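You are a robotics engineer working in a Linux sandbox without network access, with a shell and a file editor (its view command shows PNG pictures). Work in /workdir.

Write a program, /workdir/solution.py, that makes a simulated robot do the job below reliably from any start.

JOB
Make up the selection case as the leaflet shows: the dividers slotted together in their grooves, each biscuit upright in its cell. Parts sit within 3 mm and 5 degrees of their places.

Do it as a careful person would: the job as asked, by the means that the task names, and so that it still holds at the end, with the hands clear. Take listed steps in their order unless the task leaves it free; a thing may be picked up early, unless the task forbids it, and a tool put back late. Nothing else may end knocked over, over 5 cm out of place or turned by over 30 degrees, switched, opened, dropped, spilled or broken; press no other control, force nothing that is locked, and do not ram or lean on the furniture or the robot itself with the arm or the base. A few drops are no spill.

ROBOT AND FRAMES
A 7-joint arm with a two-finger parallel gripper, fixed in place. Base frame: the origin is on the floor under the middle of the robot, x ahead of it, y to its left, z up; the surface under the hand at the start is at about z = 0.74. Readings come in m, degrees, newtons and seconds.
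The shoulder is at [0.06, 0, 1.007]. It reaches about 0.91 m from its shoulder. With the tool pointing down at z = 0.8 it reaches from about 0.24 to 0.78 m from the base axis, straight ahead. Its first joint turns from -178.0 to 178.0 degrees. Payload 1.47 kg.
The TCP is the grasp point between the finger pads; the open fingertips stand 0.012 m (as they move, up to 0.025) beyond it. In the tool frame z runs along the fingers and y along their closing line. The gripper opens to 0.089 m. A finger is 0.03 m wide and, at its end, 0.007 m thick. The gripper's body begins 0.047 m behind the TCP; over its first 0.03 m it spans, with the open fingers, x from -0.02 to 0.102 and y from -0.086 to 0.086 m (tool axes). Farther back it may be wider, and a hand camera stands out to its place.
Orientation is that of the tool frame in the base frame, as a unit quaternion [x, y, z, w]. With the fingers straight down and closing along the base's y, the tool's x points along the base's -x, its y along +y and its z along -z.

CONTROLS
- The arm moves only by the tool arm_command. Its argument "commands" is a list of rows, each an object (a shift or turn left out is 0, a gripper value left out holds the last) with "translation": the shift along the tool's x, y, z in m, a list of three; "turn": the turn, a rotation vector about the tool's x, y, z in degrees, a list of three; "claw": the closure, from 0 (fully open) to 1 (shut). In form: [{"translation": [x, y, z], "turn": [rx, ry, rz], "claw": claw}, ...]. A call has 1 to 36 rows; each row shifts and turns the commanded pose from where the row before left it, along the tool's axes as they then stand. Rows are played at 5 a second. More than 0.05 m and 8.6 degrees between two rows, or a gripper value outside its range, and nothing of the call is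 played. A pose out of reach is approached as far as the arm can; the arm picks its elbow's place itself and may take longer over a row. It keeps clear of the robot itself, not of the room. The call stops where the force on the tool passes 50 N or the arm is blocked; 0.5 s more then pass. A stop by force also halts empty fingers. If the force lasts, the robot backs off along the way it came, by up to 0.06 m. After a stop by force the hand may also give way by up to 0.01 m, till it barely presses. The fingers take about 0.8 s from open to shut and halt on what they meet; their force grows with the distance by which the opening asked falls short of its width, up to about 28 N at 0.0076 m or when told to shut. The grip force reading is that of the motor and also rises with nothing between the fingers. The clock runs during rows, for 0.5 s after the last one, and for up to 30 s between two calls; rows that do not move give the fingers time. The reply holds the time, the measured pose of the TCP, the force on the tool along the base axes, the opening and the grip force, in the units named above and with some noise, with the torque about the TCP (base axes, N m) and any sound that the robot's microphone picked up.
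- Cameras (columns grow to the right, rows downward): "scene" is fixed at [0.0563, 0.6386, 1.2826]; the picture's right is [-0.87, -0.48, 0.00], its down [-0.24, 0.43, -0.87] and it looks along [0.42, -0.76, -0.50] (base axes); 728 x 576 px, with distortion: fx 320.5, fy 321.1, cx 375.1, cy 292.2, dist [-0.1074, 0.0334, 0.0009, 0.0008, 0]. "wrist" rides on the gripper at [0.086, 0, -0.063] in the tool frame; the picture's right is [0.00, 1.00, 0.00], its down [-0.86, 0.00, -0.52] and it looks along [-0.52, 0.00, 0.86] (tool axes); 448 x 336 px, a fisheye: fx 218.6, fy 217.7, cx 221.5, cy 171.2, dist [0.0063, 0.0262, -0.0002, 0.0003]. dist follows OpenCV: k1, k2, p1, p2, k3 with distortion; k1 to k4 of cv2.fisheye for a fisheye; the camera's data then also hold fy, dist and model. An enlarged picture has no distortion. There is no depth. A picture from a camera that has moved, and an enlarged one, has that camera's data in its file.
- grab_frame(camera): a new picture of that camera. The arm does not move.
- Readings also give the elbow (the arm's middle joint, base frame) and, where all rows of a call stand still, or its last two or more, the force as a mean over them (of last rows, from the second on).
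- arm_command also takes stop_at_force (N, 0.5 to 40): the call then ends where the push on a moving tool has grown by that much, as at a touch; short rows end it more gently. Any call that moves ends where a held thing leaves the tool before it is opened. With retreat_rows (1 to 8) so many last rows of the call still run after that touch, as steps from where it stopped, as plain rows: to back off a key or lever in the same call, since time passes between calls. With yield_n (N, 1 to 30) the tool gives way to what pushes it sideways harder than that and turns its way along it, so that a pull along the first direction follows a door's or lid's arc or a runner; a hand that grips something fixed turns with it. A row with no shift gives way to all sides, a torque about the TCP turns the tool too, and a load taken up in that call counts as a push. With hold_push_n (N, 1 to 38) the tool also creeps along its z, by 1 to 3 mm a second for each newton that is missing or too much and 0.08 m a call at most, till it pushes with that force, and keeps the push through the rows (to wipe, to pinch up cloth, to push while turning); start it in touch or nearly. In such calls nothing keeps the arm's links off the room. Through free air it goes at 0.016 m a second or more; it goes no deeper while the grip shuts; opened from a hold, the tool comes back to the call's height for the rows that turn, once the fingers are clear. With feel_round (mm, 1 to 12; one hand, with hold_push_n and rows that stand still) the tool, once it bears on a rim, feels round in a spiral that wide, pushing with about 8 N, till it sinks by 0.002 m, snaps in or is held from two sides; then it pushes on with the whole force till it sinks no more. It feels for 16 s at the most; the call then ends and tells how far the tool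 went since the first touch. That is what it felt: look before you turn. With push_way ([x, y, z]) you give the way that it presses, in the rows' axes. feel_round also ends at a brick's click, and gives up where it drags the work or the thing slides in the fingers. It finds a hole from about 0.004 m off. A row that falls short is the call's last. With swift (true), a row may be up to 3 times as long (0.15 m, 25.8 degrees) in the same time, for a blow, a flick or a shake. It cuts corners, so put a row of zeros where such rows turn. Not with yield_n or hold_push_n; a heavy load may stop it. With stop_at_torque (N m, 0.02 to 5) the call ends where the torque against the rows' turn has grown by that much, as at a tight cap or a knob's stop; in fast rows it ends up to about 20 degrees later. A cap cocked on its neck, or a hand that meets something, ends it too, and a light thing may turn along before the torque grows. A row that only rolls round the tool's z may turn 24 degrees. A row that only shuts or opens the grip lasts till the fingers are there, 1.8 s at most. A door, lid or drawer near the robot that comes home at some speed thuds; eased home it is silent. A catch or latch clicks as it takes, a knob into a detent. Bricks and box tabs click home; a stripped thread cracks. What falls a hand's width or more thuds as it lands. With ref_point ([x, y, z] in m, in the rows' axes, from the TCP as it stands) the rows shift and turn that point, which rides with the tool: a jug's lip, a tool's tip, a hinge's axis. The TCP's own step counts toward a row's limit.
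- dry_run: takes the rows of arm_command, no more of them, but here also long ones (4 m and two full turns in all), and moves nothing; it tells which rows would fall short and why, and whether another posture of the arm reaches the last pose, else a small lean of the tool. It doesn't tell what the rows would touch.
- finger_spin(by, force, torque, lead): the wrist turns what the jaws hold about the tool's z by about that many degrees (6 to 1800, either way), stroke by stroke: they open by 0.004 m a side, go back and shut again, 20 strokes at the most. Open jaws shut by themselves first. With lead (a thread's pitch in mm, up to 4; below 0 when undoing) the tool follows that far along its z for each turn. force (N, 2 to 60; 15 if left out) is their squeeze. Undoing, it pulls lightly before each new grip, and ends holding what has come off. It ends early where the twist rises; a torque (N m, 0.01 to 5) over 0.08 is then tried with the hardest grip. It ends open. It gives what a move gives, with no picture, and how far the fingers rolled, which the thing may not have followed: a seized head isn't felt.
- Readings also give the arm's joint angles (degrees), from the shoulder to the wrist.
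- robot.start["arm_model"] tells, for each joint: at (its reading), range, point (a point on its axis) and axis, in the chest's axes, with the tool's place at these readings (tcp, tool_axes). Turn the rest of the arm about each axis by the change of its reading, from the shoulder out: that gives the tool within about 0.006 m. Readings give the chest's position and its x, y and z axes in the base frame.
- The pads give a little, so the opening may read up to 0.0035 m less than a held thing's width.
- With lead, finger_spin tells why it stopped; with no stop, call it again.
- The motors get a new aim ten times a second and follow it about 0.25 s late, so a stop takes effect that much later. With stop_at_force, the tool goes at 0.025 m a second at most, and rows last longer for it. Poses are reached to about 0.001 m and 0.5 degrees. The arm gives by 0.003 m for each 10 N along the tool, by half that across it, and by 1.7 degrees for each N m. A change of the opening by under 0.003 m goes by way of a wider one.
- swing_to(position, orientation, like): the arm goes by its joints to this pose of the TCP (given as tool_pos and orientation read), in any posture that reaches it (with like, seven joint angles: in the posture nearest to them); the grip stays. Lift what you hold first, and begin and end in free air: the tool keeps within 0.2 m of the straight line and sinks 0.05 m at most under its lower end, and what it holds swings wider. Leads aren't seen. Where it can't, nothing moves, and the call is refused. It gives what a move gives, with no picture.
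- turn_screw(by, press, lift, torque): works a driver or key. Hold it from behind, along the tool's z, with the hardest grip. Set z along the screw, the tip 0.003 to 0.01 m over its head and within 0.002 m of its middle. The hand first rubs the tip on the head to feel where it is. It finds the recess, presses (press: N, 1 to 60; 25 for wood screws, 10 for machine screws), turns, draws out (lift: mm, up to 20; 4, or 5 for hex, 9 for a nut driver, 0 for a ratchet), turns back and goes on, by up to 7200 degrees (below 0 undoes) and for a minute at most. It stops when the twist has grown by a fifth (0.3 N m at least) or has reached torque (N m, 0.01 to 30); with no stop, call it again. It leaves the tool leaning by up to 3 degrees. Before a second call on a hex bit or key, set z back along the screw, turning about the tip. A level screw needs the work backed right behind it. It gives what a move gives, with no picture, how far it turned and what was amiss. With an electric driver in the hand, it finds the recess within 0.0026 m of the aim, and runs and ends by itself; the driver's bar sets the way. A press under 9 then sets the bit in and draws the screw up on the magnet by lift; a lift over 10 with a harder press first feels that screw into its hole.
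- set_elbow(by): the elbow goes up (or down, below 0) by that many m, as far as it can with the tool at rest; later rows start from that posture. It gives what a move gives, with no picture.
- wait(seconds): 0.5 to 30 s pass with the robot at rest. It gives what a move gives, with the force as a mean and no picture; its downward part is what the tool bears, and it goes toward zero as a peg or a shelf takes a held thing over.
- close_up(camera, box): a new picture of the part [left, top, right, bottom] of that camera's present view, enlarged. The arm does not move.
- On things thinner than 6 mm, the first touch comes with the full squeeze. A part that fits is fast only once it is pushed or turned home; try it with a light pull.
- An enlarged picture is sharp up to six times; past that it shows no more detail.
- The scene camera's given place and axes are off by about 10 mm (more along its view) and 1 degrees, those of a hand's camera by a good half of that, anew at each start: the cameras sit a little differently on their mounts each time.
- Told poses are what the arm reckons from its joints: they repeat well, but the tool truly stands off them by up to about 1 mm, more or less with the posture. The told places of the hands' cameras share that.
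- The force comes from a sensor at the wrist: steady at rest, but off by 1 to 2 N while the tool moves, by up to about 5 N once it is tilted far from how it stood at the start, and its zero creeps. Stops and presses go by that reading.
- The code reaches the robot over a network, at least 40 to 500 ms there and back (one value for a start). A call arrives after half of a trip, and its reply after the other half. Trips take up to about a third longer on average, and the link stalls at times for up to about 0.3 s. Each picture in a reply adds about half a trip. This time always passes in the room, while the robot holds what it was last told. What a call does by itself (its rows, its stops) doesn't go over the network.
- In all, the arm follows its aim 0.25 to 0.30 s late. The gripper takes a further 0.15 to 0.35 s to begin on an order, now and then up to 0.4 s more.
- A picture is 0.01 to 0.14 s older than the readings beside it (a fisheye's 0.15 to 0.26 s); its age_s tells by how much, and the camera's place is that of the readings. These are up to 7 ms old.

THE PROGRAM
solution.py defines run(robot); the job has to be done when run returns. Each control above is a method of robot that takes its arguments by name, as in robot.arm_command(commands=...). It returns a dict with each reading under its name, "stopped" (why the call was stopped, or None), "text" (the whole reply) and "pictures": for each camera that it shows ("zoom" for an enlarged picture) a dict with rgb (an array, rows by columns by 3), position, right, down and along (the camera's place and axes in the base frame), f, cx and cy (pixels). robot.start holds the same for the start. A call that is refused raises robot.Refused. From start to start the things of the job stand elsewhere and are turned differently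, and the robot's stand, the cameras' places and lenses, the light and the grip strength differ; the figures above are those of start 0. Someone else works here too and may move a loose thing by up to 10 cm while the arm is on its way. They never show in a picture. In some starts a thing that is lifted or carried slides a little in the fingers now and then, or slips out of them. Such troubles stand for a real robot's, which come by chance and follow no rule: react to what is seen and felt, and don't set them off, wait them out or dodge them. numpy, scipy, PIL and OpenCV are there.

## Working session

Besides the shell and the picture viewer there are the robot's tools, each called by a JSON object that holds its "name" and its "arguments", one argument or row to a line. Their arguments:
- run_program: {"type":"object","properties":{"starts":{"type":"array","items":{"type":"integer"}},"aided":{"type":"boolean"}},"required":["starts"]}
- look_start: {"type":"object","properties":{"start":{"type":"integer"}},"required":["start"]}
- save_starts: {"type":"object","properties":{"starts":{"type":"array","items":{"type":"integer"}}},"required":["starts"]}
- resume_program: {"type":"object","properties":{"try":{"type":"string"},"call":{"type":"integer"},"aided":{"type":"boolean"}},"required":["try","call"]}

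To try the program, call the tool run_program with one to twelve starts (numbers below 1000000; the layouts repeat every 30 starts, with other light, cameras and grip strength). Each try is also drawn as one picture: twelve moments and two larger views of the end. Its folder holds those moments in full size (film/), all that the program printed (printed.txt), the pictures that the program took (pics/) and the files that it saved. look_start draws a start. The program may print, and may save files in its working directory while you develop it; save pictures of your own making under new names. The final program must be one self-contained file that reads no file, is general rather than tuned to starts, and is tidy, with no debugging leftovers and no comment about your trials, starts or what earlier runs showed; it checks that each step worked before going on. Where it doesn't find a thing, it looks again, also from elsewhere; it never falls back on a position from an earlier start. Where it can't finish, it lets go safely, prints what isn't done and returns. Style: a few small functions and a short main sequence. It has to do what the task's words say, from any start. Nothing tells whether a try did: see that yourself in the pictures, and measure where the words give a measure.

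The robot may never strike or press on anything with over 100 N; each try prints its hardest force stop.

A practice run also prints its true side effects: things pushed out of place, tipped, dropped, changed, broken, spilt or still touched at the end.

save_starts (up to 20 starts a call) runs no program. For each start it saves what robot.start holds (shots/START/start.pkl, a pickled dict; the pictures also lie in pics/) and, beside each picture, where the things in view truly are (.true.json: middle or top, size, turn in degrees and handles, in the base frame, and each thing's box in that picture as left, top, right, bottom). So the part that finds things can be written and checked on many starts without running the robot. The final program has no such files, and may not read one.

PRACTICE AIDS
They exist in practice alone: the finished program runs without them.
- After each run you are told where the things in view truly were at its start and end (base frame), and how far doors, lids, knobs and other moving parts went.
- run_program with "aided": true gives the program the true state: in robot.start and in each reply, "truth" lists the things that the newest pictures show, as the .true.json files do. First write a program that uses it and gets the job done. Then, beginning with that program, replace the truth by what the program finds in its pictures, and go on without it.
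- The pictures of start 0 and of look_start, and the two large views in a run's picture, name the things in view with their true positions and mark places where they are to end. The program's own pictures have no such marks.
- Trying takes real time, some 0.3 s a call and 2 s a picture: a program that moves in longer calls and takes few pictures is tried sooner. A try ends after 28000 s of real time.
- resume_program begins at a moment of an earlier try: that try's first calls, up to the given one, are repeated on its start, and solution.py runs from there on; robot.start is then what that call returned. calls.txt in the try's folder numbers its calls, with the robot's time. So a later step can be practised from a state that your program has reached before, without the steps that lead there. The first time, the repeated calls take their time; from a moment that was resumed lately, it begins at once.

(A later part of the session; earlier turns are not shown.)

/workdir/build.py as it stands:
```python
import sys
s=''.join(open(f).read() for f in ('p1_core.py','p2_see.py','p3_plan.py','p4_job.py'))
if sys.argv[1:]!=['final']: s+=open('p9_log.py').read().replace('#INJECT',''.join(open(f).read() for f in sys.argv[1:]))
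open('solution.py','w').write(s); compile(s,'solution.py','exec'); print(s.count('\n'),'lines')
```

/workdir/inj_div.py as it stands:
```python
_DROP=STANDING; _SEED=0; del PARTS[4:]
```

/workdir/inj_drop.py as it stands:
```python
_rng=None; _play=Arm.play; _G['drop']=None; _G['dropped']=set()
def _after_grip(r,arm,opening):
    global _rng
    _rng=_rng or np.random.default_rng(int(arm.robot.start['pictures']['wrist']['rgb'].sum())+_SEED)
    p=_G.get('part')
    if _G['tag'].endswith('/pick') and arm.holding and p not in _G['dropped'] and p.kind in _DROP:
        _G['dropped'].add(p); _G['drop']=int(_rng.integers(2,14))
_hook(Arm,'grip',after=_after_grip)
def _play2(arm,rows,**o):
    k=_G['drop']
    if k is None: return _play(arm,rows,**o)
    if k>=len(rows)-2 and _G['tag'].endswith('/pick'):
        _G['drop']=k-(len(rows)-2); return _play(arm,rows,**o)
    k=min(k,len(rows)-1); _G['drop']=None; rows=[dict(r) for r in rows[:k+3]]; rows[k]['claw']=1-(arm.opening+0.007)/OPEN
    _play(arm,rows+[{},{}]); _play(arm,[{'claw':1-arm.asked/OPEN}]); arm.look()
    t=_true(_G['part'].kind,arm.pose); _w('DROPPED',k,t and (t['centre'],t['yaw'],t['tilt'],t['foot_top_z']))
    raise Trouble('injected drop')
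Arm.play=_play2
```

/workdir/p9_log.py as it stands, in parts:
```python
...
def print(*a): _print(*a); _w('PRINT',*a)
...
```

{"name": "run_program", "arguments": {
  "starts": [60,61,62,63,64,65,66,67],
  "aided": true
}}

```text
start 60: the program ran to its end; ended at 1427 s after 866 calls; force stops 0; side effects: none; picture: runs/018_start60/film.png
truly, at the start (base frame, m): selection case middle [0.597, 0.047, 0.755], turned -98.0 degrees; cream divider middle [0.568, 0.287, 0.76], turned -66.0 degrees; cream divider middle [0.605, 0.303, 0.76], turned -66.0 degrees; black divider middle [0.641, 0.319, 0.76], turned -66.0 degrees; black divider middle [0.678, 0.335, 0.76], turned -66.0 degrees; iced gem middle [0.652, -0.277, 0.757], turned 69.0 degrees; chocolate cup middle [0.36, 0.091, 0.754], turned -144.0 degrees; pistachio macaron middle [0.786, -0.192, 0.754], turned 39.0 degrees; jam drop middle [0.329, -0.243, 0.754], turned 66.0 degrees; lemon round middle [0.82, -0.29, 0.754], turned -80.0 degrees; jam drop middle [0.529, -0.131, 0.757], turned -56.0 degrees; pistachio macaron middle [0.687, -0.13, 0.757], turned -33.0 degrees; chocolate cup middle [0.402, -0.166, 0.754], turned 4.0 degrees; iced gem middle [0.412, -0.012, 0.754], turned 157.0 degrees; fuse cap middle [0.528, 0.461, 0.751], turned 90.0 degrees; palm grip middle [0.468, 0.521, 0.753], turned 90.0 degrees
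truly, at the end (base frame, m): selection case middle [0.567, 0.048, 0.755], turned -95.0 degrees; cream divider middle [0.537, 0.05, 0.758], turned -95.0 degrees; cream divider middle [0.642, 0.11, 0.768], turned -123.0 degrees; black divider middle [0.64, 0.321, 0.76], turned -66.0 degrees; black divider middle [0.677, 0.338, 0.76], turned -66.0 degrees; iced gem middle [0.652, -0.277, 0.757], turned 69.0 degrees; chocolate cup middle [0.36, 0.091, 0.754], turned -144.0 degrees; pistachio macaron middle [0.786, -0.192, 0.754], turned 39.0 degrees; jam drop middle [0.329, -0.243, 0.754], turned 66.0 degrees; lemon round middle [0.82, -0.29, 0.754], turned -80.0 degrees; jam drop middle [0.529, -0.131, 0.757], turned -56.0 degrees; pistachio macaron middle [0.687, -0.13, 0.757], turned -33.0 degrees; chocolate cup middle [0.402, -0.166, 0.754], turned 4.0 degrees; iced gem middle [0.412, -0.012, 0.754], turned 157.0 degrees; baking tray middle [0.593, -0.202, 0.744], turned -90.0 degrees
cream divider for place (0, 0.5): injected drop
cream divider for place (0, 0.5): the divider does not go into its grooves
cream divider for place (0, 0.5): the divider does not go into its grooves
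cream divider for place (0, 0.5): the divider does not go into its grooves
cream divider for place (0, -0.5): stopped in row 1: the held thing left the tool; the commanded pose is now the measured one
cream divider for place (0, -0.5): stopped in row 1: the held thing left the tool; the commanded pose is now the measured one
cream divider for place (0, -0.5): the fingers did not get hold of it
cream divider for place (0, -0.5): the fingers did not get hold of it
cream divider for place (0, -0.5): stopped in row 5: the held thing left the tool; the commanded pose is now the measured one
cream divider for place (0, -0.5): injected drop
cream divider for place (0, -0.5): the fingers did not get hold of it
cream divider for place (0, -0.5): stopped in row 11: the held thing left the tool; the commanded pose is now the measured one
black divider for place (0.5, 0): injected drop
black divider for place (0.5, 0): the arm fell short of its aim
black divider for place (0.5, 0): the arm fell short of its aim
black divider for place (0.5, 0): stopped in row 5: the held thing left the tool; the commanded pose is now the measured one
black divider for place (0.5, 0): the divider does not go into its grooves
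black divider for place (0.5, 0): the divider does not go into its grooves
black divider for place (0.5, 0): the divider does not go into its grooves
black divider for place (0.5, 0): the divider does not go into its grooves
black divider for place (0.5, 0): the divider does not go into its grooves
black divider for place (0.5, 0): the divider does not go into its grooves
black divider for place (0.5, 0): the divider does not go into its grooves
black divider for place (0.5, 0): the divider does not go into its grooves
Stopped: the biscuits cannot go in without the dividers
Not done: black divider for place (0.5, 0), black divider for place (-0.5, 0)

start 61: the program ran to its end; ended at 517 s after 294 calls; force stops 0; side effects: none; picture: runs/018_start61/film.png
truly, at the start (base frame, m): selection case middle [0.594, 0.262, 0.755], turned -94.0 degrees; cream divider middle [0.533, 0.494, 0.76], turned -97.0 degrees; cream divider middle [0.572, 0.489, 0.76], turned -97.0 degrees; black divider middle [0.612, 0.484, 0.76], turned -97.0 degrees; black divider middle [0.652, 0.48, 0.76], turned -97.0 degrees; iced gem middle [0.428, 0.309, 0.754], turned 7.0 degrees; chocolate cup middle [0.356, 0.217, 0.754], turned -145.0 degrees; pistachio macaron middle [0.508, 0.075, 0.757], turned 169.0 degrees; jam drop middle [0.587, -0.146, 0.754], turned -158.0 degrees; lemon round middle [0.729, -0.124, 0.754], turned 49.0 degrees; jam drop middle [0.374, 0.059, 0.754], turned -135.0 degrees; pistachio macaron middle [0.764, -0.036, 0.754], turned 180.0 degrees; chocolate cup middle [0.434, -0.073, 0.754], turned -74.0 degrees; iced gem middle [0.607, 0.052, 0.757], turned 152.0 degrees; baking tray middle [0.593, -0.002, 0.744], turned -90.0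 degrees
truly, at the end (base frame, m): selection case middle [0.592, 0.262, 0.755], turned -94.0 degrees; cream divider middle [0.623, 0.26, 0.758], turned -94.0 degrees; cream divider middle [0.561, 0.264, 0.758], turned 86.0 degrees; black divider middle [0.589, 0.231, 0.758], turned 176.0 degrees; black divider middle [0.594, 0.293, 0.758], turned 176.0 degrees; iced gem middle [0.428, 0.309, 0.754], turned 7.0 degrees; chocolate cup middle [0.356, 0.217, 0.754], turned -145.0 degrees; pistachio macaron middle [0.508, 0.075, 0.757], turned 169.0 degrees; jam drop middle [0.587, -0.146, 0.754], turned -158.0 degrees; lemon round middle [0.729, -0.124, 0.754], turned 49.0 degrees; jam drop middle [0.374, 0.059, 0.754], turned -135.0 degrees; pistachio macaron middle [0.764, -0.036, 0.754], turned 180.0 degrees; chocolate cup middle [0.434, -0.073, 0.754], turned -74.0 degrees; iced gem middle [0.607, 0.052, 0.757], turned 152.0 degrees; baking tray middle [0.593, -0.002, 0.744], turned -90.0 degrees
cream divider for place (0, 0.5): injected drop
cream divider for place (0, -0.5): injected drop
black divider for place (0.5, 0): injected drop
black divider for place (-0.5, 0): injected drop
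black divider for place (-0.5, 0): the fingers did not get hold of it
The selection case is made up.

start 62: the program ran to its end; ended at 1086 s after 560 calls; force stops 0; side effects: none; picture: runs/018_start62/film.png
truly, at the start (base frame, m): selection case middle [0.611, 0.048, 0.755], turned -77.0 degrees; cream divider middle [0.566, 0.282, 0.76], turned -85.0 degrees; cream divider middle [0.605, 0.286, 0.76], turned -85.0 degrees; black divider middle [0.645, 0.289, 0.76], turned -85.0 degrees; black divider middle [0.685, 0.293, 0.76], turned -85.0 degrees; iced gem middle [0.369, -0.186, 0.754], turned -41.0 degrees; chocolate cup middle [0.398, -0.309, 0.754], turned -53.0 degrees; pistachio macaron middle [0.536, -0.273, 0.757], turned 110.0 degrees; jam drop middle [0.416, -0.095, 0.754], turned 74.0 degrees; lemon round middle [0.63, -0.284, 0.757], turned -7.0 degrees; jam drop middle [0.856, -0.208, 0.754], turned 109.0 degrees; pistachio macaron middle [0.428, 0.125, 0.754], turned -31.0 degrees; chocolate cup middle [0.443, 0.034, 0.754], turned 13.0 degrees; iced gem middle [0.596, -0.198, 0.757], turned 102.0 degrees; baking tray middle [0.593, -0.202, 0.744], turned -90.0 degrees
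truly, at the end (base frame, m): selection case middle [0.607, 0.046, 0.755], turned -78.0 degrees; cream divider middle [0.637, 0.052, 0.758], turned -78.0 degrees; cream divider middle [0.576, 0.039, 0.758], turned 102.0 degrees; black divider middle [0.599, 0.076, 0.758], turned -168.0 degrees; black divider middle [0.59, 0.163, 0.769], turned -122.0 degrees; iced gem middle [0.369, -0.186, 0.754], turned -41.0 degrees; chocolate cup middle [0.398, -0.309, 0.754], turned -53.0 degrees; pistachio macaron middle [0.536, -0.273, 0.757], turned 110.0 degrees; jam drop middle [0.416, -0.095, 0.754], turned 74.0 degrees; lemon round middle [0.634, -0.285, 0.757], turned -6.0 degrees; jam drop middle [0.856, -0.208, 0.754], turned 109.0 degrees; pistachio macaron middle [0.428, 0.125, 0.754], turned -31.0 degrees; chocolate cup middle [0.443, 0.034, 0.754], turned 13.0 degrees; iced gem middle [0.596, -0.198, 0.757], turned 102.0 degrees; baking tray middle [0.593, -0.202, 0.744], turned -90.0 degrees; selection leaflet middle [0.848, 0.055, 0.873], turned -90.0 degrees
cream divider for place (0, 0.5): injected drop
cream divider for place (0, 0.5): the fingers did not get hold of it
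cream divider for place (0, 0.5): the fingers did not get hold of it
cream divider for place (0, -0.5): injected drop
cream divider for place (0, -0.5): the divider does not go into its grooves
black divider for place (0.5, 0): injected drop
black divider for place (-0.5, 0): the fingers did not get hold of it
black divider for place (-0.5, 0): the fingers did not get hold of it
black divider for place (-0.5, 0): the fingers did not get hold of it
black divider for place (-0.5, 0): the fingers did not get hold of it
black divider for place (-0.5, 0): the fingers did not get hold of it
black divider for place (-0.5, 0): the fingers did not get hold of it
black divider for place (-0.5, 0): the fingers did not get hold of it
black divider for place (-0.5, 0): the fingers did not get hold of it
black divider for place (-0.5, 0): the fingers did not get hold of it
black divider for place (-0.5, 0): the fingers did not get hold of it
black divider for place (-0.5, 0): the fingers did not get hold of it
black divider for place (-0.5, 0): the fingers did not get hold of it
Stopped: the biscuits cannot go in without the dividers
Not done: black divider for place (-0.5, 0)

start 63: the program ran to its end; ended at 538 s after 340 calls; force stops 0; side effects: none; picture: runs/018_start63/film.png
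truly, at the start (base frame, m): selection case middle [0.52, 0.055, 0.755], turned -79.0 degrees; cream divider middle [0.585, 0.308, 0.76], turned -103.0 degrees; cream divider middle [0.624, 0.299, 0.76], turned -103.0 degrees; black divider middle [0.663, 0.29, 0.76], turned -103.0 degrees; black divider middle [0.702, 0.281, 0.76], turned -103.0 degrees; iced gem middle [0.594, -0.185, 0.757], turned 3.0 degrees; chocolate cup middle [0.52, -0.132, 0.757], turned 127.0 degrees; pistachio macaron middle [0.671, -0.114, 0.757], turned -133.0 degrees; jam drop middle [0.804, -0.248, 0.754], turned -8.0 degrees; lemon round middle [0.546, -0.256, 0.757], turned -115.0 degrees; jam drop middle [0.689, -0.026, 0.754], turned -131.0 degrees; pistachio macaron middle [0.575, -0.338, 0.754], turned 118.0 degrees; chocolate cup middle [0.365, -0.284, 0.754], turned 36.0 degrees; iced gem middle [0.397, -0.108, 0.754], turned 75.0 degrees; divider rack middle [0.643, 0.294, 0.748], turned -103.0 degrees; baking tray middle [0.593, -0.202, 0.744], turned -90.0 degrees
truly, at the end (base frame, m): selection case middle [0.507, 0.025, 0.755], turned -79.0 degrees; cream divider middle [0.537, 0.031, 0.758], turned -79.0 degrees; cream divider middle [0.477, 0.019, 0.758], turned -79.0 degrees; black divider middle [0.512, -0.005, 0.758], turned -169.0 degrees; black divider middle [0.501, 0.055, 0.758], turned -169.0 degrees; iced gem middle [0.594, -0.185, 0.757], turned 3.0 degrees; chocolate cup middle [0.52, -0.132, 0.757], turned 127.0 degrees; pistachio macaron middle [0.671, -0.114, 0.757], turned -133.0 degrees; jam drop middle [0.804, -0.248, 0.754], turned -8.0 degrees; lemon round middle [0.546, -0.256, 0.757], turned -115.0 degrees; jam drop middle [0.689, -0.026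, 0.754], turned -131.0 degrees; pistachio macaron middle [0.575, -0.338, 0.754], turned 118.0 degrees; chocolate cup middle [0.365, -0.284, 0.754], turned 36.0 degrees; iced gem middle [0.397, -0.108, 0.754], turned 75.0 degrees; baking tray middle [0.593, -0.202, 0.744], turned -90.0 degrees; selection leaflet middle [0.869, 0.041, 0.873], turned -88.0 degrees
cream divider for place (0, 0.5): injected drop
cream divider for place (0, -0.5): injected drop
cream divider for place (0, -0.5): the divider does not go into its grooves
cream divider for place (0, -0.5): the divider does not go into its grooves
black divider for place (0.5, 0): injected drop
black divider for place (-0.5, 0): injected drop
The selection case is made up.

start 64: the program ran to its end; ended at 1377 s after 820 calls; force stops 0; side effects: none; picture: runs/018_start64/film.png
truly, at the start (base frame, m): selection case middle [0.583, 0.085, 0.755], turned -89.0 degrees; cream divider middle [0.523, 0.304, 0.76], turned -60.0 degrees; cream divider middle [0.558, 0.324, 0.76], turned -60.0 degrees; black divider middle [0.593, 0.344, 0.76], turned -60.0 degrees; black divider middle [0.627, 0.364, 0.76], turned -60.0 degrees; iced gem middle [0.581, -0.158, 0.757], turned 78.0 degrees; chocolate cup middle [0.349, -0.233, 0.754], turned 18.0 degrees; pistachio macaron middle [0.649, -0.211, 0.757], turned 101.0 degrees; jam drop middle [0.57, -0.24, 0.757], turned 124.0 degrees; lemon round middle [0.764, -0.16, 0.754], turned 139.0 degrees; jam drop middle [0.383, 0.074, 0.754], turned 130.0 degrees; pistachio macaron middle [0.753, -0.279, 0.754], turned -117.0 degrees; chocolate cup middle [0.4, -0.012, 0.754], turned 108.0 degrees; iced gem middle [0.511, -0.17, 0.757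], turned -15.0 degrees; baking tray middle [0.593, -0.152, 0.744], turned -90.0 degrees
truly, at the end (base frame, m): selection case middle [0.581, 0.08, 0.755], turned -89.0 degrees; cream divider middle [0.611, 0.08, 0.758], turned 91.0 degrees; cream divider middle [0.549, 0.079, 0.758], turned -89.0 degrees; black divider middle [0.58, 0.111, 0.758], turned 1.0 degrees; black divider middle [0.617, 0.209, 0.742], turned 0.0 degrees; iced gem middle [0.581, -0.158, 0.757], turned 78.0 degrees; chocolate cup middle [0.349, -0.233, 0.754], turned 18.0 degrees; pistachio macaron middle [0.649, -0.211, 0.757], turned 101.0 degrees; jam drop middle [0.57, -0.24, 0.757], turned 124.0 degrees; lemon round middle [0.764, -0.16, 0.754], turned 139.0 degrees; jam drop middle [0.383, 0.074, 0.754], turned 130.0 degrees; pistachio macaron middle [0.753, -0.279, 0.754], turned -117.0 degrees; chocolate cup middle [0.4, -0.012, 0.754], turned 108.0 degrees; iced gem middle [0.511, -0.17, 0.757], turned -15.0 degrees; baking tray middle [0.593, -0.152, 0.744], turned -90.0 degrees; selection leaflet middle [0.846, 0.111, 0.873], turned -89.0 degrees
cream divider for place (0, 0.5): injected drop
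cream divider for place (0, 0.5): stopped in row 5: the held thing left the tool; the commanded pose is now the measured one
cream divider for place (0, 0.5): the divider does not go into its grooves
cream divider for place (0, 0.5): the divider does not go into its grooves
cream divider for place (0, 0.5): the divider does not go into its grooves
cream divider for place (0, 0.5): stopped in row 5: the held thing left the tool; the commanded pose is now the measured one
cream divider for place (0, -0.5): injected drop
black divider for place (0.5, 0): the fingers did not get hold of it
black divider for place (0.5, 0): the fingers did not get hold of it
black divider for place (0.5, 0): injected drop
black divider for place (-0.5, 0): injected drop
black divider for place (-0.5, 0): the fingers did not get hold of it
black divider for place (-0.5, 0): the fingers did not get hold of it
black divider for place (-0.5, 0): the fingers did not get hold of it
black divider for place (-0.5, 0): the fingers did not get hold of it
black divider for place (-0.5, 0): the fingers did not get hold of it
black divider for place (-0.5, 0): the fingers did not get hold of it
black divider for place (-0.5, 0): the fingers did not get hold of it
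black divider for place (-0.5, 0): the fingers did not get hold of it
black divider for place (-0.5, 0): the fingers did not get hold of it
black divider for place (-0.5, 0): the fingers did not get hold of it
black divider for place (-0.5, 0): the fingers did not get hold of it
Stopped: the biscuits cannot go in without the dividers
Not done: black divider for place (-0.5, 0)

start 65: the program ran to its end; ended at 569 s after 268 calls; force stops 3, the hardest at 50 N; side effects: none; picture: runs/018_start65/film.png
truly, at the start (base frame, m): selection case middle [0.596, 0.208, 0.755], turned -90.0 degrees; cream divider middle [0.468, 0.462, 0.76], turned -97.0 degrees; cream divider middle [0.508, 0.457, 0.76], turned -97.0 degrees; black divider middle [0.548, 0.453, 0.76], turned -97.0 degrees; black divider middle [0.588, 0.448, 0.76], turned -97.0 degrees; iced gem middle [0.439, 0.187, 0.754], turned 117.0 degrees; chocolate cup middle [0.331, 0.026, 0.754], turned 0.0 degrees; pistachio macaron middle [0.852, -0.17, 0.754], turned -107.0 degrees; jam drop middle [0.563, -0.135, 0.757], turned -44.0 degrees; lemon round middle [0.69, -0.106, 0.757], turned -84.0 degrees; jam drop middle [0.363, 0.123, 0.754], turned 131.0 degrees; pistachio macaron middle [0.669, 0.03, 0.757], turned 11.0 degrees; chocolate cup middle [0.521, -0.009, 0.757], turned 5.0 degrees; iced gem middle [0.419, -0.05, 0.754], turned 12.0 degrees; baking tray middle [0.594, -0.045, 0.744], turned -90.0 degrees
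truly, at the end (base frame, m): selection case middle [0.596, 0.208, 0.755], turned -90.0 degrees; cream divider middle [0.611, 0.215, 0.761], turned -89.0 degrees; cream divider middle [0.61, 0.208, 0.774], turned -90.0 degrees; black divider middle [0.505, 0.454, 0.76], turned -96.0 degrees; black divider middle [0.546, 0.45, 0.76], turned -96.0 degrees; iced gem middle [0.439, 0.187, 0.754], turned 117.0 degrees; chocolate cup middle [0.331, 0.026, 0.754], turned 0.0 degrees; pistachio macaron middle [0.852, -0.17, 0.754], turned -107.0 degrees; jam drop middle [0.563, -0.135, 0.757], turned -44.0 degrees; lemon round middle [0.69, -0.106, 0.757], turned -84.0 degrees; jam drop middle [0.363, 0.123, 0.754], turned 131.0 degrees; pistachio macaron middle [0.669, 0.03, 0.757], turned 11.0 degrees; chocolate cup middle [0.521, -0.009, 0.757], turned 5.0 degrees; iced gem middle [0.419, -0.05, 0.754], turned 12.0 degrees; baking tray middle [0.594, -0.045, 0.744], turned -90.0 degrees
cream divider for place (0, 0.5): injected drop
cream divider for place (0, 0.5): the fingers did not get hold of it
cream divider for place (0, 0.5): the fingers did not get hold of it
cream divider for place (0, 0.5): stopped in row 6: the force on the tool passed its limit at 50 N (the readings are from after the stop); the commanded pose is now the measured one
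cream divider for place (0, 0.5): stopped in row 9: the force on the tool passed its limit at 50 N (the readings are from after the stop); the commanded pose is now the measured one
cream divider for place (0, 0.5): the fingers did not get hold of it
cream divider for place (0, 0.5): stopped in row 7: the force on the tool passed its limit at 50 N (the readings are from after the stop); the commanded pose is now the measured one
cream divider for place (0, 0.5): the fingers did not get hold of it
cream divider for place (0, 0.5): the fingers did not get hold of it
cream divider for place (0, 0.5): the fingers did not get hold of it
Stopped: the biscuits cannot go in without the dividers
Not done: cream divider for place (0, 0.5), cream divider for place (0, -0.5), black divider for place (0.5, 0), black divider for place (-0.5, 0)

start 66: the program ran to its end; ended at 667 s after 330 calls; force stops 0; side effects: sel divider1 is still touched; picture: runs/018_start66/film.png
truly, at the start (base frame, m): selection case middle [0.504, 0.156, 0.755], turned -90.0 degrees; cream divider middle [0.552, 0.373, 0.76], turned -71.0 degrees; cream divider middle [0.589, 0.386, 0.76], turned -71.0 degrees; black divider middle [0.627, 0.399, 0.76], turned -71.0 degrees; black divider middle [0.665, 0.412, 0.76], turned -71.0 degrees; iced gem middle [0.86, -0.156, 0.754], turned 12.0 degrees; chocolate cup middle [0.676, 0.221, 0.754], turned 126.0 degrees; pistachio macaron middle [0.672, -0.164, 0.757], turned 44.0 degrees; jam drop middle [0.532, -0.108, 0.757], turned -142.0 degrees; lemon round middle [0.777, -0.128, 0.754], turned 124.0 degrees; jam drop middle [0.406, -0.119, 0.754], turned -163.0 degrees; pistachio macaron middle [0.431, -0.216,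 0.754], turned -114.0 degrees; chocolate cup middle [0.614, -0.236, 0.754], turned 159.0 degrees; iced gem middle [0.396, -0.047, 0.754], turned -14.0 degrees; baking tray middle [0.593, -0.102, 0.744], turned -90.0 degrees; divider rack middle [0.608, 0.393, 0.748], turned -71.0 degrees
truly, at the end (base frame, m): selection case middle [0.504, 0.157, 0.755], turned -90.0 degrees; cream divider middle [0.552, 0.373, 0.76], turned -71.0 degrees; cream divider middle [0.499, -0.099, 0.997], turned -90.0 degrees; black divider middle [0.627, 0.399, 0.76], turned -71.0 degrees; black divider middle [0.665, 0.412, 0.76], turned -71.0 degrees; iced gem middle [0.86, -0.156, 0.754], turned 12.0 degrees; chocolate cup middle [0.676, 0.221, 0.754], turned 126.0 degrees; pistachio macaron middle [0.672, -0.164, 0.757], turned 44.0 degrees; jam drop middle [0.532, -0.108, 0.757], turned -142.0 degrees; lemon round middle [0.777, -0.128, 0.754], turned 124.0 degrees; jam drop middle [0.406, -0.119, 0.754], turned -163.0 degrees; pistachio macaron middle [0.431, -0.216, 0.754], turned -114.0 degrees; chocolate cup middle [0.614, -0.236, 0.754], turned 159.0 degrees; iced gem middle [0.396, -0.047, 0.754], turned -14.0 degrees; baking tray middle [0.593, -0.102, 0.744], turned -90.0 degrees
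cream divider for place (0, 0.5): injected drop
cream divider for place (0, 0.5): stopped in row 11: the held thing left the tool; the commanded pose is now the measured one
cream divider for place (0, 0.5): something is in its way in the case
cream divider for place (0, 0.5): something is in its way in the case
cream divider for place (0, 0.5): something is in its way in the case
cream divider for place (0, 0.5): something is in its way in the case
cream divider for place (0, 0.5): something is in its way in the case
cream divider for place (0, 0.5): something is in its way in the case
cream divider for place (0, 0.5): something is in its way in the case
cream divider for place (0, 0.5): something is in its way in the case
cream divider for place (0, 0.5): something is in its way in the case
cream divider for place (0, 0.5): something is in its way in the case
Stopped: the biscuits cannot go in without the dividers
Not done: cream divider for place (0, 0.5), cream divider for place (0, -0.5), black divider for place (0.5, 0), black divider for place (-0.5, 0)

start 67: the program ran to its end; ended at 437 s after 255 calls; force stops 0; side effects: none; picture: runs/018_start67/film.png
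truly, at the start (base frame, m): selection case middle [0.63, 0.256, 0.755], turned -87.0 degrees; cream divider middle [0.422, 0.475, 0.76], turned -70.0 degrees; cream divider middle [0.459, 0.489, 0.76], turned -70.0 degrees; black divider middle [0.497, 0.503, 0.76], turned -70.0 degrees; black divider middle [0.534, 0.517, 0.76], turned -70.0 degrees; iced gem middle [0.527, 0.069, 0.757], turned 131.0 degrees; chocolate cup middle [0.343, 0.077, 0.754], turned 148.0 degrees; pistachio macaron middle [0.59, 0.002, 0.757], turned -96.0 degrees; jam drop middle [0.561, -0.077, 0.757], turned -150.0 degrees; lemon round middle [0.809, -0.048, 0.754], turned 48.0 degrees; jam drop middle [0.407, -0.048, 0.754], turned -66.0 degrees; pistachio macaron middle [0.38, 0.184, 0.754], turned 172.0 degrees; chocolate cup middle [0.604, 0.062, 0.757], turned 90.0 degrees; iced gem middle [0.657, -0.038, 0.757], turned -98.0 degrees; divider rack middle [0.478, 0.496, 0.748], turned -70.0 degrees; fuse cap middle [0.528, 0.661, 0.751], turned 90.0 degrees
truly, at the end (base frame, m): selection case middle [0.628, 0.256, 0.755], turned -88.0 degrees; cream divider middle [0.658, 0.257, 0.758], turned -88.0 degrees; cream divider middle [0.596, 0.255, 0.758], turned -88.0 degrees; black divider middle [0.628, 0.225, 0.758], turned -178.0 degrees; black divider middle [0.626, 0.287, 0.758], turned -178.0 degrees; iced gem middle [0.527, 0.069, 0.757], turned 131.0 degrees; chocolate cup middle [0.343, 0.077, 0.754], turned 148.0 degrees; pistachio macaron middle [0.59, 0.002, 0.757], turned -96.0 degrees; jam drop middle [0.561, -0.077, 0.757], turned -150.0 degrees; lemon round middle [0.809, -0.048, 0.754], turned 48.0 degrees; jam drop middle [0.407, -0.048, 0.754], turned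 -66.0 degrees; pistachio macaron middle [0.38, 0.184, 0.754], turned 172.0 degrees; chocolate cup middle [0.604, 0.062, 0.757], turned 90.0 degrees; iced gem middle [0.657, -0.038, 0.757], turned -98.0 degrees; baking tray middle [0.593, -0.002, 0.744], turned -90.0 degrees
cream divider for place (0, 0.5): injected drop
cream divider for place (0, -0.5): injected drop
black divider for place (0.5, 0): injected drop
black divider for place (-0.5, 0): injected drop
The selection case is made up.
```

```bash
cd /workdir; cat > tr.py <<'E'
import sys,re
T=open(f'runs/{sys.argv[1]}/trace.txt').read().split('\n'); a,b=map(float,sys.argv[2:4]); skip=sys.argv[4] if len(sys.argv)>4 else 'scan|loose|measure'
for l in T:
    try: t=float(l[:6])
    except ValueError: continue
    if a<=t<=b and not re.search(skip,l):
        if ' sight' in l and float(re.search(r' s(-?[\d.]+)',l[14:])[1])<0.1: continue
        l=re.sub(r'(\.\d{3})\d',r'\1',re.sub(r' +',' ',l)); print(l[:150])
E
python3 tr.py 018_start65 35 330
```

```text
 41.5 sight 6 cream [ 0.508 0.457 0.748 83.3 ] s0.36 err [0.4 0.6 0. ] dyaw 0.3 tilt 0
 43.6 tri 7 cream [ 0.508 0.457 0.748 83.3 ] s0.37 err [0.4 0.5 0.9] dyaw 0.3 tilt 0
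 50.3 lower [ 0.2 0.6 -0. ] [0.4, -0.5, 0.2]
 53.8 picked [ 0.508 0.458 0.780 83.352 0.076 0.085] 0.004 20.8
 57.1 DROPPED 0 ([0.497, 0.455, 0.759], -97.0, 90, [0.757, 0.761])
 57.1 PRINT cream divider for place (0, 0.5): injected drop
 82.4 sight 13 fallen cream [ 0.497 0.454 0.760 83.475 ] s0.34 err [ 0.5 -0.2 3.5] dyaw 0.5 tilt 90
 82.4 top_to_left [ 0.497 0.454 0.760 83.475 ] {'tilt': 90, 'foot_top_z': [0.757, 0.761]}
 89.9 lower [0.2 0.2 7.8] [0.4, -0.5, 1.1]
 96.5 picked None 0.032 0.0
 96.5 DRAG_CLEAR
 102.7 lower [-0.3 1. 14.1] [0.6, -0.5, 0.7]
 107.0 PRINT cream divider for place (0, 0.5): the fingers did not get hold of it
 131.6 sight 18 fallen cream [ 0.484 0.456 0.761 83.35 ] s0.44 err [ 0.9 -0. 4.2] dyaw 0.4 tilt 90
 131.6 top_to_left [ 0.484 0.456 0.761 83.35 ] {'tilt': 90, 'foot_top_z': [0.757, 0.761]}
 140.2 lower [ 1.3 -0.2 14.3] [0.3, -0.8, 1.4]
 142.3 picked None 0.032 0.1
 142.3 DRAG_CLEAR
 148.8 lower [-0.1 0.5 13.3] [0.4, -1.0, 0.7]
 153.2 PRINT cream divider for place (0, 0.5): the fingers did not get hold of it
 177.0 sight 23 fallen cream [ 0.471 0.457 0.757 83.6 ] s0.18 err [-0.2 1. 0.3] dyaw -0.4 tilt 90
 177.0 top_to_left [ 0.471 0.457 0.757 83.6 ] {'tilt': 90, 'foot_top_z': [0.757, 0.761]}
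 185.4 lower [ 0.8 0.5 18.3] [0.8, -0.7, 1.0]
 187.5 picked None 0.032 0.0
 187.5 DRAG_CLEAR
 193.9 lower [ 0.3 0.4 20.5] [0.7, -0.6, 0.8]
 195.8 STOP stopped in row 6: the force on the tool passed its limit at 50 N (the readings a [0.467, 0.458, 0.788] 0.0
 222.1 sight 28 fallen cream [ 0.469 0.455 0.775 83.6 ] s0.32 err [-2.3 -0.7 18. ] dyaw -0.4 tilt 90
 222.1 top_to_left [ 0.469 0.455 0.775 83.6 ] {'tilt': 90, 'foot_top_z': [0.757, 0.761]}
 228.5 lower [ 0.1 0.4 -0.3] [0.7, -0.6, -0.3]
 233.5 picked None 0.033 0.0
 233.5 DRAG_CLEAR
 239.9 lower [1. 0.1 2.6] [0.5, -0.6, 0.4]
 242.8 STOP stopped in row 9: the force on the tool passed its limit at 50 N (the readings a [0.460, 0.456, 0.789] 0.012
 273.4 sight 34 fallen cream [ 0.465 0.457 0.760 83.7 ] s0.41 err [0.1 0.8 3.2] dyaw -0.3 tilt 90
 273.4 top_to_left [ 0.465 0.457 0.760 83.7 ] {'tilt': 90, 'foot_top_z': [0.757, 0.761]}
 281.9 lower [ 0.9 -0.3 15.7] [0.2, -0.5, 0.4]
 283.9 picked None 0.032 0.1
 283.9 DRAG_CLEAR
 290.7 lower [ 0.3 0.9 14.4] [0.4, -0.3, 0.6]
 295.0 PRINT cream divider for place (0, 0.5): the fingers did not get hold of it
 319.8 sight 39 fallen cream [ 0.448 0.457 0.775 83.9 ] s0.34 err [-3.3 -0.5 18. ] dyaw -0.1 tilt 90
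 319.8 top_to_left [ 0.448 0.457 0.775 83.9 ] {'tilt': 90, 'foot_top_z': [0.757, 0.761]}
 326.3 lower [1.2 0. 0.4] [0.4, -0.5, 0.1]
```

```bash
cd /workdir && grep -h DROPPED runs/018*/trace.txt | cut -c1-100
```

```text
  50.9 DROPPED 8 ([0.576, 0.118, 0.777], -98.0, 12, [0.746, 0.807])
 522.7 DROPPED 0 ([0.549, 0.105, 0.765], -92.0, 91, [0.746, 0.784])
 678.6 DROPPED 2 ([0.641, 0.319, 0.76], -66.0, 0, [0.748, 0.772])
  58.0 DROPPED 7 ([0.572, 0.241, 0.762], -93.0, 90, [0.746, 0.778])
 164.7 DROPPED 0 ([0.522, 0.495, 0.759], -97.0, 90, [0.757, 0.761])
 266.9 DROPPED 1 ([0.645, 0.46, 0.759], -102.0, 90, [0.757, 0.761])
 370.1 DROPPED 3 ([0.593, 0.421, 0.763], -117.0, 87, [0.748, 0.779])
  60.9 DROPPED 0 ([0.566, 0.282, 0.76], -85.0, 0, [0.748, 0.772])
 284.7 DROPPED 0 ([0.555, 0.281, 0.759], -85.0, 90, [0.757, 0.761])
 527.7 DROPPED 7 ([0.6, 0.169, 0.783], -129.0, 1, [0.77, 0.796])
  49.5 DROPPED 4 ([0.527, 0.218, 0.77], -91.0, 12, [0.74, 0.801])
 118.7 DROPPED 2 ([0.527, 0.222, 0.77], -92.0, 11, [0.74, 0.799])
 398.6 DROPPED 7 ([0.513, 0.13, 0.782], -151.0, 0, [0.77, 0.794])
 464.6 DROPPED 1 ([0.502, 0.055, 0.758], -169.0, 0, [0.746, 0.77])
  54.0 DROPPED 5 ([0.551, 0.163, 0.779], -86.0, 13, [0.746, 0.812])
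 495.6 DROPPED 2 ([0.532, 0.311, 0.759], -61.0, 90, [0.757, 0.761])
 664.7 DROPPED 2 ([0.593, 0.344, 0.76], -61.0, 0, [0.748, 0.772])
 761.4 DROPPED 7 ([0.618, 0.196, 0.742], 0.0, 90, [0.74, 0.744])
  57.1 DROPPED 0 ([0.497, 0.455, 0.759], -97.0, 90, [0.757, 0.761])
  51.9 DROPPED 6 ([0.46, 0.232, 0.769], -71.0, 94, [0.746, 0.791])
  49.5 DROPPED 2 ([0.459, 0.489, 0.76], -70.0, 0, [0.748, 0.772])
 124.3 DROPPED 2 ([0.412, 0.472, 0.759], -70.0, 90, [0.757, 0.761])
 250.1 DROPPED 9 ([0.526, 0.41, 0.742], -167.0, 90, [0.74, 0.744])
 339.7 DROPPED 1 ([0.534, 0.402, 0.742], -174.0, 90, [0.74, 0.744])
```

```bash
cd /workdir && echo 62; python3 tr.py 018_start62 60 130;  python3 tr.py 018_start62 527 660; echo 64; python3 tr.py 018_start64 600 665;  python3 tr.py 018_start64 762 900
```

```text
62
 60.9 DROPPED 0 ([0.566, 0.282, 0.76], -85.0, 0, [0.748, 0.772])
 60.9 PRINT cream divider for place (0, 0.5): injected drop
 89.2 sight 13 fallen cream [ 0.614 0.286 0.760 -84.65 ] s0.37 err [-1.4 0.4 3.1] dyaw 0.3 tilt 90
 89.2 top_to_left [ 0.614 0.286 0.760 -84.65 ] {'tilt': 90, 'foot_top_z': [0.757, 0.761]}
 97.2 lower [ 0.5 -1. 7.6] [0.0, 0.3, 0.6]
 103.7 picked None 0.032 0.1
 103.7 DRAG_CLEAR
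 110.1 lower [-0.3 0.1 14. ] [-0.1, 0.3, 0.5]
 114.5 PRINT cream divider for place (0, 0.5): the fingers did not get hold of it
 527.7 DROPPED 7 ([0.6, 0.169, 0.783], -129.0, 1, [0.77, 0.796])
 527.7 PRINT black divider for place (0.5, 0): injected drop
 551.2 sight 63 black [ 0.644 0.289 0.748 -84.5 ] s0.31 err [-1. 0.9 0. ] dyaw 0.5 tilt 0
 551.2 sight 63 fallen black [ 0.648 0.290 0.74 -83.475 ] s0.19 err [ 3. 1.5 -8. ] dyaw 1.5 tilt 0
 553.7 tri 64 black [ 0.643 0.29 0.747 -84.6 ] s0.31 err [-1.2 1. -0.7] dyaw 0.4 tilt 0
 562.5 lower [-0.1 0.3 0.3] [0.0, 0.6, -0.3]
 566.1 picked [ 0.643 0.290 0.779 95.267 -0. 0. ] 0.004 25.1
 577.8 lower [ 1. 0.3 10.9] [0.0, 0.6, -0.5]
 579.9 lower [-0.4 -0.2 1.4] [2.5, 1.3, 0.9]
 586.9 sight 67 black [ 0.600 0.076 0.746 192.45 ] s0.40 err [1.3 0.8 0. ] dyaw 0.5 tilt 0
 589.3 tri 68 black [ 0.600 0.076 0.746 192.45 ] s0.39 err [1.3 0.8 0. ] dyaw 0.5 tilt 0
 589.3 SITS True black [-0.8 -0.2 0. ] s0.39
 589.3 INSTALL ('black', -0.5, 0, 90)
 593.7 sight 69 black [ 0.478 -0.192 0.748 -90. ] s0.27 err [-120.3 -268.1 2. ] dyaw 78.0 tilt 0
 595.9 tri 70 black [ 0.478 -0.191 0.74 -90. ] s0.09 err [-120.6 -267.6 -6. ] dyaw 78.0 tilt 0
 617.0 sight 75 black [ 0.478 -0.191 0.748 -90.3 ] s0.23 err [-121. -267.8 2. ] dyaw 77.7 tilt 0
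 619.2 tri 76 black [ 0.477 -0.191 0.74 -90.25 ] s0.12 err [-121.2 -267.4 -6. ] dyaw 77.8 tilt 0
 623.7 sight 77 black [ 0.606 -0.308 0.748 0.3 ] s0.30 err [ 7.4 -384.1 2. ] dyaw -11.7 tilt 0
 626.0 tri 78 black [ 0.607 -0.308 0.74 0.4 ] s0.32 err [ 8.5 -384.6 -6. ] dyaw -11.6 tilt 0
 633.1 lower [ 0. -0.3 23.5] [-1.2, 0.8, 2.4]
 635.2 picked None 0.026 0.0
 635.2 PRINT black divider for place (-0.5, 0): the fingers did not get hold of it
 656.9 sight 83 black [ 0.479 -0.191 0.748 90. ] s0.25 err [-119.9 -267.9 2. ] dyaw 78.0 tilt 0
 659.1 tri 84 black [ 0.478 -0.191 0.74 90. ] s0.09 err [-120.4 -267.9 -6. ] dyaw 78.0 tilt 0
64
 600.1 picked None 0.025 0.1
 600.1 PRINT black divider for place (0.5, 0): the fingers did not get hold of it
 619.3 sight 80 black [ 0.595 -0.023 0.748 0.5 ] s0.20 err [ 2.6 -367.3 0. ] dyaw 61.5 tilt 0
 619.3 sight 80 fallen black [ 0.596 -0.030 0.767 0.525 ] s0.17 err [ 3. -374.4 19.8] dyaw 61.5 tilt 0
 621.0 tri 81 black [ 0.595 -0.023 0.754 0.6 ] s0.21 err [ 2.2 -367.8 6.6] dyaw 61.6 tilt 0
 628.8 lower [0.7 0.4 8.2] [0.5, -0.1, 0.3]
 634.8 picked None 0.025 0.2
 634.8 PRINT black divider for place (0.5, 0): the fingers did not get hold of it
 650.9 sight 86 black [ 0.627 0.365 0.748 -60.5 ] s0.48 err [-0.3 1.1 0. ] dyaw 0.5 tilt 0
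 652.5 tri 87 black [ 0.627 0.365 0.748 -60.5 ] s0.51 err [-0.3 1.2 0.5] dyaw 0.5 tilt 0
 658.3 lower [ 0.5 -0.1 0. ] [0.3, -0.3, -0.3]
 661.4 picked [ 0.628 0.364 0.780 119.486 0.47 -0.123] 0.004 25.9
 664.7 DROPPED 2 ([0.593, 0.344, 0.76], -61.0, 0, [0.748, 0.772])
 664.7 PRINT black divider for place (0.5, 0): injected drop
 782.1 sight 112 black [0.590 0.183 0.748 1.4 ] s0.19 err [-27.1 -12.7 8. ] dyaw 1.4 tilt 90
 782.1 sight 112 fallen black [0.618 0.194 0.758 0.975 ] s0.29 err [ 0.3 -1.5 18.9] dyaw 1.0 tilt 90
 782.1 top_to_left [0.618 0.194 0.758 0.975 ] {'tilt': 90, 'foot_top_z': [0.74, 0.744]}
 786.8 lower [ 0.3 -0.1 14.9] [-0.2, -0.2, 0.3]
 788.6 picked None 0.032 0.1
 788.6 DRAG_CLEAR
 795.9 lower [0.5 0. 0.6] [0.1, 0.1, -0.5]
 799.8 PRINT black divider for place (-0.5, 0): the fingers did not get hold of it
 818.5 sight 117 black [ 0.481 -0.140 0.748 -90. ] s0.24 err [ -98.5 -251.6 2. ] dyaw 89.0 tilt 0
 820.3 tri 118 black [ 0.480 -0.140 0.74 -90.1 ] s0.09 err [ -99.2 -251.5 -6. ] dyaw 88.9 tilt 0
 824.4 sight 119 black [ 0.742 0.221 0.748 -88.6 ] s0.13 err [125.7 12.1 8. ] dyaw -88.6 tilt 90
 828.5 sight 120 black [ 0.594 -0.023 0.748 0.35 ] s0.19 err [ 14.8 -134.8 2. ] dyaw -0.7 tilt 0
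 828.5 sight 120 fallen black [ 0.596 -0.030 0.763 0.575 ] s0.17 err [ 16.6 -141.6 17.3] dyaw -0.4 tilt 0
 830.2 tri 121 black [ 0.594 -0.024 0.754 0.25 ] s0.20 err [ 14.3 -135.4 8.2] dyaw -0.8 tilt 0
 836.6 lower [-0.2 -0.2 8.9] [0.5, 0.3, 0.2]
 842.4 picked None 0.025 0.2
 842.4 PRINT black divider for place (-0.5, 0): the fingers did not get hold of it
 861.7 sight 126 black [ 0.481 -0.143 0.748 -90.15 ] s0.31 err [ -98.3 -254.2 2. ] dyaw 88.9 tilt 0
 863.5 tri 127 black [ 0.481 -0.142 0.74 -90.15 ] s0.09 err [ -99. -253. -6.] dyaw 88.9 tilt 0
 876.3 sight 130 black [ 0.595 -0.023 0.748 0.55 ] s0.20 err [ 15.3 -134.6 2. ] dyaw -0.5 tilt 0
 876.3 sight 130 fallen black [ 0.596 -0.030 0.762 0.4 ] s0.14 err [ 16.7 -141.4 16.1] dyaw -0.6 tilt 0
 878.1 tri 131 black [ 0.595 -0.024 0.754 0. ] s0.19 err [ 15.8 -135. 8.9] dyaw -1.0 tilt 0
 884.7 lower [-0.4 0.6 7.2] [0.1, 0.1, 1.9]
 890.9 picked None 0.025 0.0
 890.9 PRINT black divider for place (-0.5, 0): the fingers did not get hold of it
```

```bash
cd /workdir && python3 tr.py 018_start60 290 680
```

```text
 305.2 sight 37 cream [ 0.575 0.115 0.748 80.35 ] s0.29 err [ 1.1 -1.8 2. ] dyaw -0.6 tilt 12
 306.8 tri 38 cream [ 0.573 0.114 0.773 80.25 ] s0.11 err [-0.6 -3. 27.2] dyaw -0.8 tilt 12
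 309.1 sight 39 cream [ 0.567 0.287 0.748 -66.25 ] s0.39 err [-0.3 0.1 0. ] dyaw -0.2 tilt 0
 310.8 tri 40 cream [ 0.567 0.286 0.750 -66.35 ] s0.32 err [-0.2 -0.1 2.1] dyaw -0.3 tilt 0
 317.6 lower [-0.1 0.3 -0.3] [0.0, 0.1, 0.4]
 320.7 picked [ 0.567 0.287 0.782 113.509 0.284 -0.224] 0.004 23.4
 331.2 lower [0.1 0.2 7.9] [0.0, -0.1, 1.1]
 332.4 lower [-0. 0.2 7.8] [0.1, -0.3, 0.8]
 333.6 lower [-0. 0.1 7.8] [-0.5, -0.1, 1.6]
 339.1 sight 43 cream [ 0.565 0.048 0.746 82.25 ] s0.46 err [-0.5 -0.2 0. ] dyaw 0.2 tilt 0
 340.8 tri 44 cream [ 0.565 0.049 0.747 82.2 ] s0.43 err [-0.5 -0. 1.7] dyaw 0.2 tilt 0
 340.8 SITS True cream [-0.1 0.2 1.7] s0.43
 340.8 INSTALL ('cream', 0, -0.5, 0)
 361.6 sight 49 fallen cream [ 0.556 0.112 0.767 84. ] s0.34 err [ 0.2 -0.1 21.7] dyaw 0.0 tilt 90
 361.6 top_to_left [ 0.556 0.112 0.767 84. ] {'tilt': 90, 'foot_top_z': [0.746, 0.787]}
 368.1 lower [0.6 0.6 6.3] [-0.2, 0.1, 1.3]
 371.0 STOP stopped in row 1: the held thing left the tool; the commanded pose is now the me [0.557, 0.113, 0.796] 0.02
 393.1 sight 54 fallen cream [ 0.555 0.112 0.768 84.475 ] s0.31 err [ 0.1 -0.6 22.8] dyaw -0.5 tilt 91
 393.1 top_to_left [ 0.555 0.112 0.768 84.475 ] {'tilt': 91, 'foot_top_z': [0.746, 0.787]}
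 398.2 lower [ 1. -0.3 5.1] [0.0, -0.1, 1.0]
 401.0 STOP stopped in row 1: the held thing left the tool; the commanded pose is now the me [0.556, 0.112, 0.796] 0.02
 423.5 sight 59 fallen cream [ 0.554 0.111 0.769 84.35 ] s0.36 err [-0.2 -1.1 23. ] dyaw -0.6 tilt 91
 423.5 top_to_left [ 0.554 0.111 0.769 84.35 ] {'tilt': 91, 'foot_top_z': [0.746, 0.787]}
 430.0 lower [ 0.9 -0.5 5. ] [-0.1, 0.2, 0.9]
 435.5 picked None 0.033 0.0
 435.5 DRAG_CLEAR
 441.0 lower [-0.6 -0.1 15.8] [-0.2, 0.1, 0.9]
 444.9 PRINT cream divider for place (0, -0.5): the fingers did not get hold of it
 466.0 sight 64 fallen cream [ 0.550 0.112 0.768 86.025 ] s0.31 err [-0.3 -0.7 22.7] dyaw -1.0 tilt 91
 466.0 top_to_left [ 0.550 0.112 0.768 86.025 ] {'tilt': 91, 'foot_top_z': [0.746, 0.786]}
 472.4 lower [ 1.5 -0.2 5.1] [-0.1, 0.1, 0.6]
 477.9 picked None 0.032 0.0
 477.9 DRAG_CLEAR
 483.4 lower [-0.7 -0.2 16.3] [-0.8, -0.2, 1.4]
 487.3 PRINT cream divider for place (0, -0.5): the fingers did not get hold of it
 508.1 sight 69 fallen cream [ 0.546 0.113 0.767 88.1 ] s0.35 err [-0.3 0.5 21.3] dyaw -0.9 tilt 91
 508.1 top_to_left [ 0.546 0.113 0.767 88.1 ] {'tilt': 91, 'foot_top_z': [0.746, 0.786]}
 514.8 lower [-0. -0.1 -0.7] [0.1, 0.2, 0.6]
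 518.2 STOP stopped in row 5: the held thing left the tool; the commanded pose is now the me [0.546, 0.113, 0.812] 0.02
 522.7 DROPPED 0 ([0.549, 0.105, 0.765], -92.0, 91, [0.746, 0.784])
 522.7 PRINT cream divider for place (0, -0.5): injected drop
 542.0 sight 75 fallen cream [ 0.549 0.104 0.765 87.25 ] s0.36 err [ 0.1 -0.1 19.4] dyaw -0.8 tilt 91
 542.0 top_to_left [ 0.549 0.104 0.765 87.25 ] {'tilt': 91, 'foot_top_z': [0.746, 0.784]}
 548.2 lower [0.3 0.3 8.7] [-0.3, 0.2, 1.3]
 553.7 picked None 0.033 0.1
 553.7 DRAG_CLEAR
 559.1 lower [ 0.1 0.1 18.1] [-0.3, -0.3, 1.3]
 563.0 PRINT cream divider for place (0, -0.5): the fingers did not get hold of it
 585.5 sight 80 fallen cream [ 0.544 0.107 0.763 -89.05 ] s0.37 err [ 0.6 1.1 17.6] dyaw -0.0 tilt 92
 585.5 top_to_left [ 0.544 0.107 0.763 90.95 ] {'tilt': 92, 'foot_top_z': [0.746, 0.784]}
 591.7 lower [1. 0.1 8.3] [-0.2, 0.1, 0.7]
 595.8 picked [ 0.545 0.107 0.793 -88.865 0.081 0.080] 0.024 8.4
 604.7 STOP stopped in row 11: the held thing left the tool; the commanded pose is now the m [0.610, 0.044, 0.804] 0.02
 632.2 sight 88 fallen cream [ 0.607 0.043 0.771 82.875 ] s0.45 err [0.3 0.3 1.8] dyaw -0.1 tilt 90
 632.2 top_to_left [ 0.607 0.043 0.771 82.875 ] {'tilt': 90, 'foot_top_z': [0.77, 0.774]}
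 632.2 SITS True fallen cream [-0. 2.3 1.8] s0.45
 641.0 lower [ 0.3 -0.5 -0.1] [-0.2, 1.2, -2.3]
 644.0 picked [ 0.599 0.043 0.792 83.359 -0.535 -45.885] 0.004 22.8
 655.4 lower [0.3 0.7 0.6] [0.1, 0.1, 1.0]
 661.3 sight 91 cream [ 0.623 0.039 0.746 81.45 ] s0.49 err [-0.2 -0.2 0. ] dyaw 0.4 tilt 0
 663.0 tri 92 cream [ 0.623 0.039 0.746 81.45 ] s0.45 err [-0.3 -0.2 0. ] dyaw 0.4 tilt 0
 663.0 SITS True cream [-0.5 0.6 0. ] s0.45
 663.0 INSTALL ('black', 0.5, 0, 90)
 664.8 sight 93 black [ 0.623 0.040 0.748 81.3 ] s0.47 err [ -17.5 -278.8 0. ] dyaw -32.7 tilt 0
 666.5 tri 94 black [ 0.623 0.040 0.748 81.3 ] s0.47 err [ -17.6 -278.7 0. ] dyaw -32.7 tilt 0
 672.3 lower [ 0.3 0.8 -0.3] [0.0, 0.4, 0.3]
 675.3 picked [ 0.623 0.041 0.779 81.401 0.012 -0.161] 0.004 23.0
 678.6 DROPPED 2 ([0.641, 0.319, 0.76], -66.0, 0, [0.748, 0.772])
 678.6 PRINT black divider for place (0.5, 0): injected drop
```

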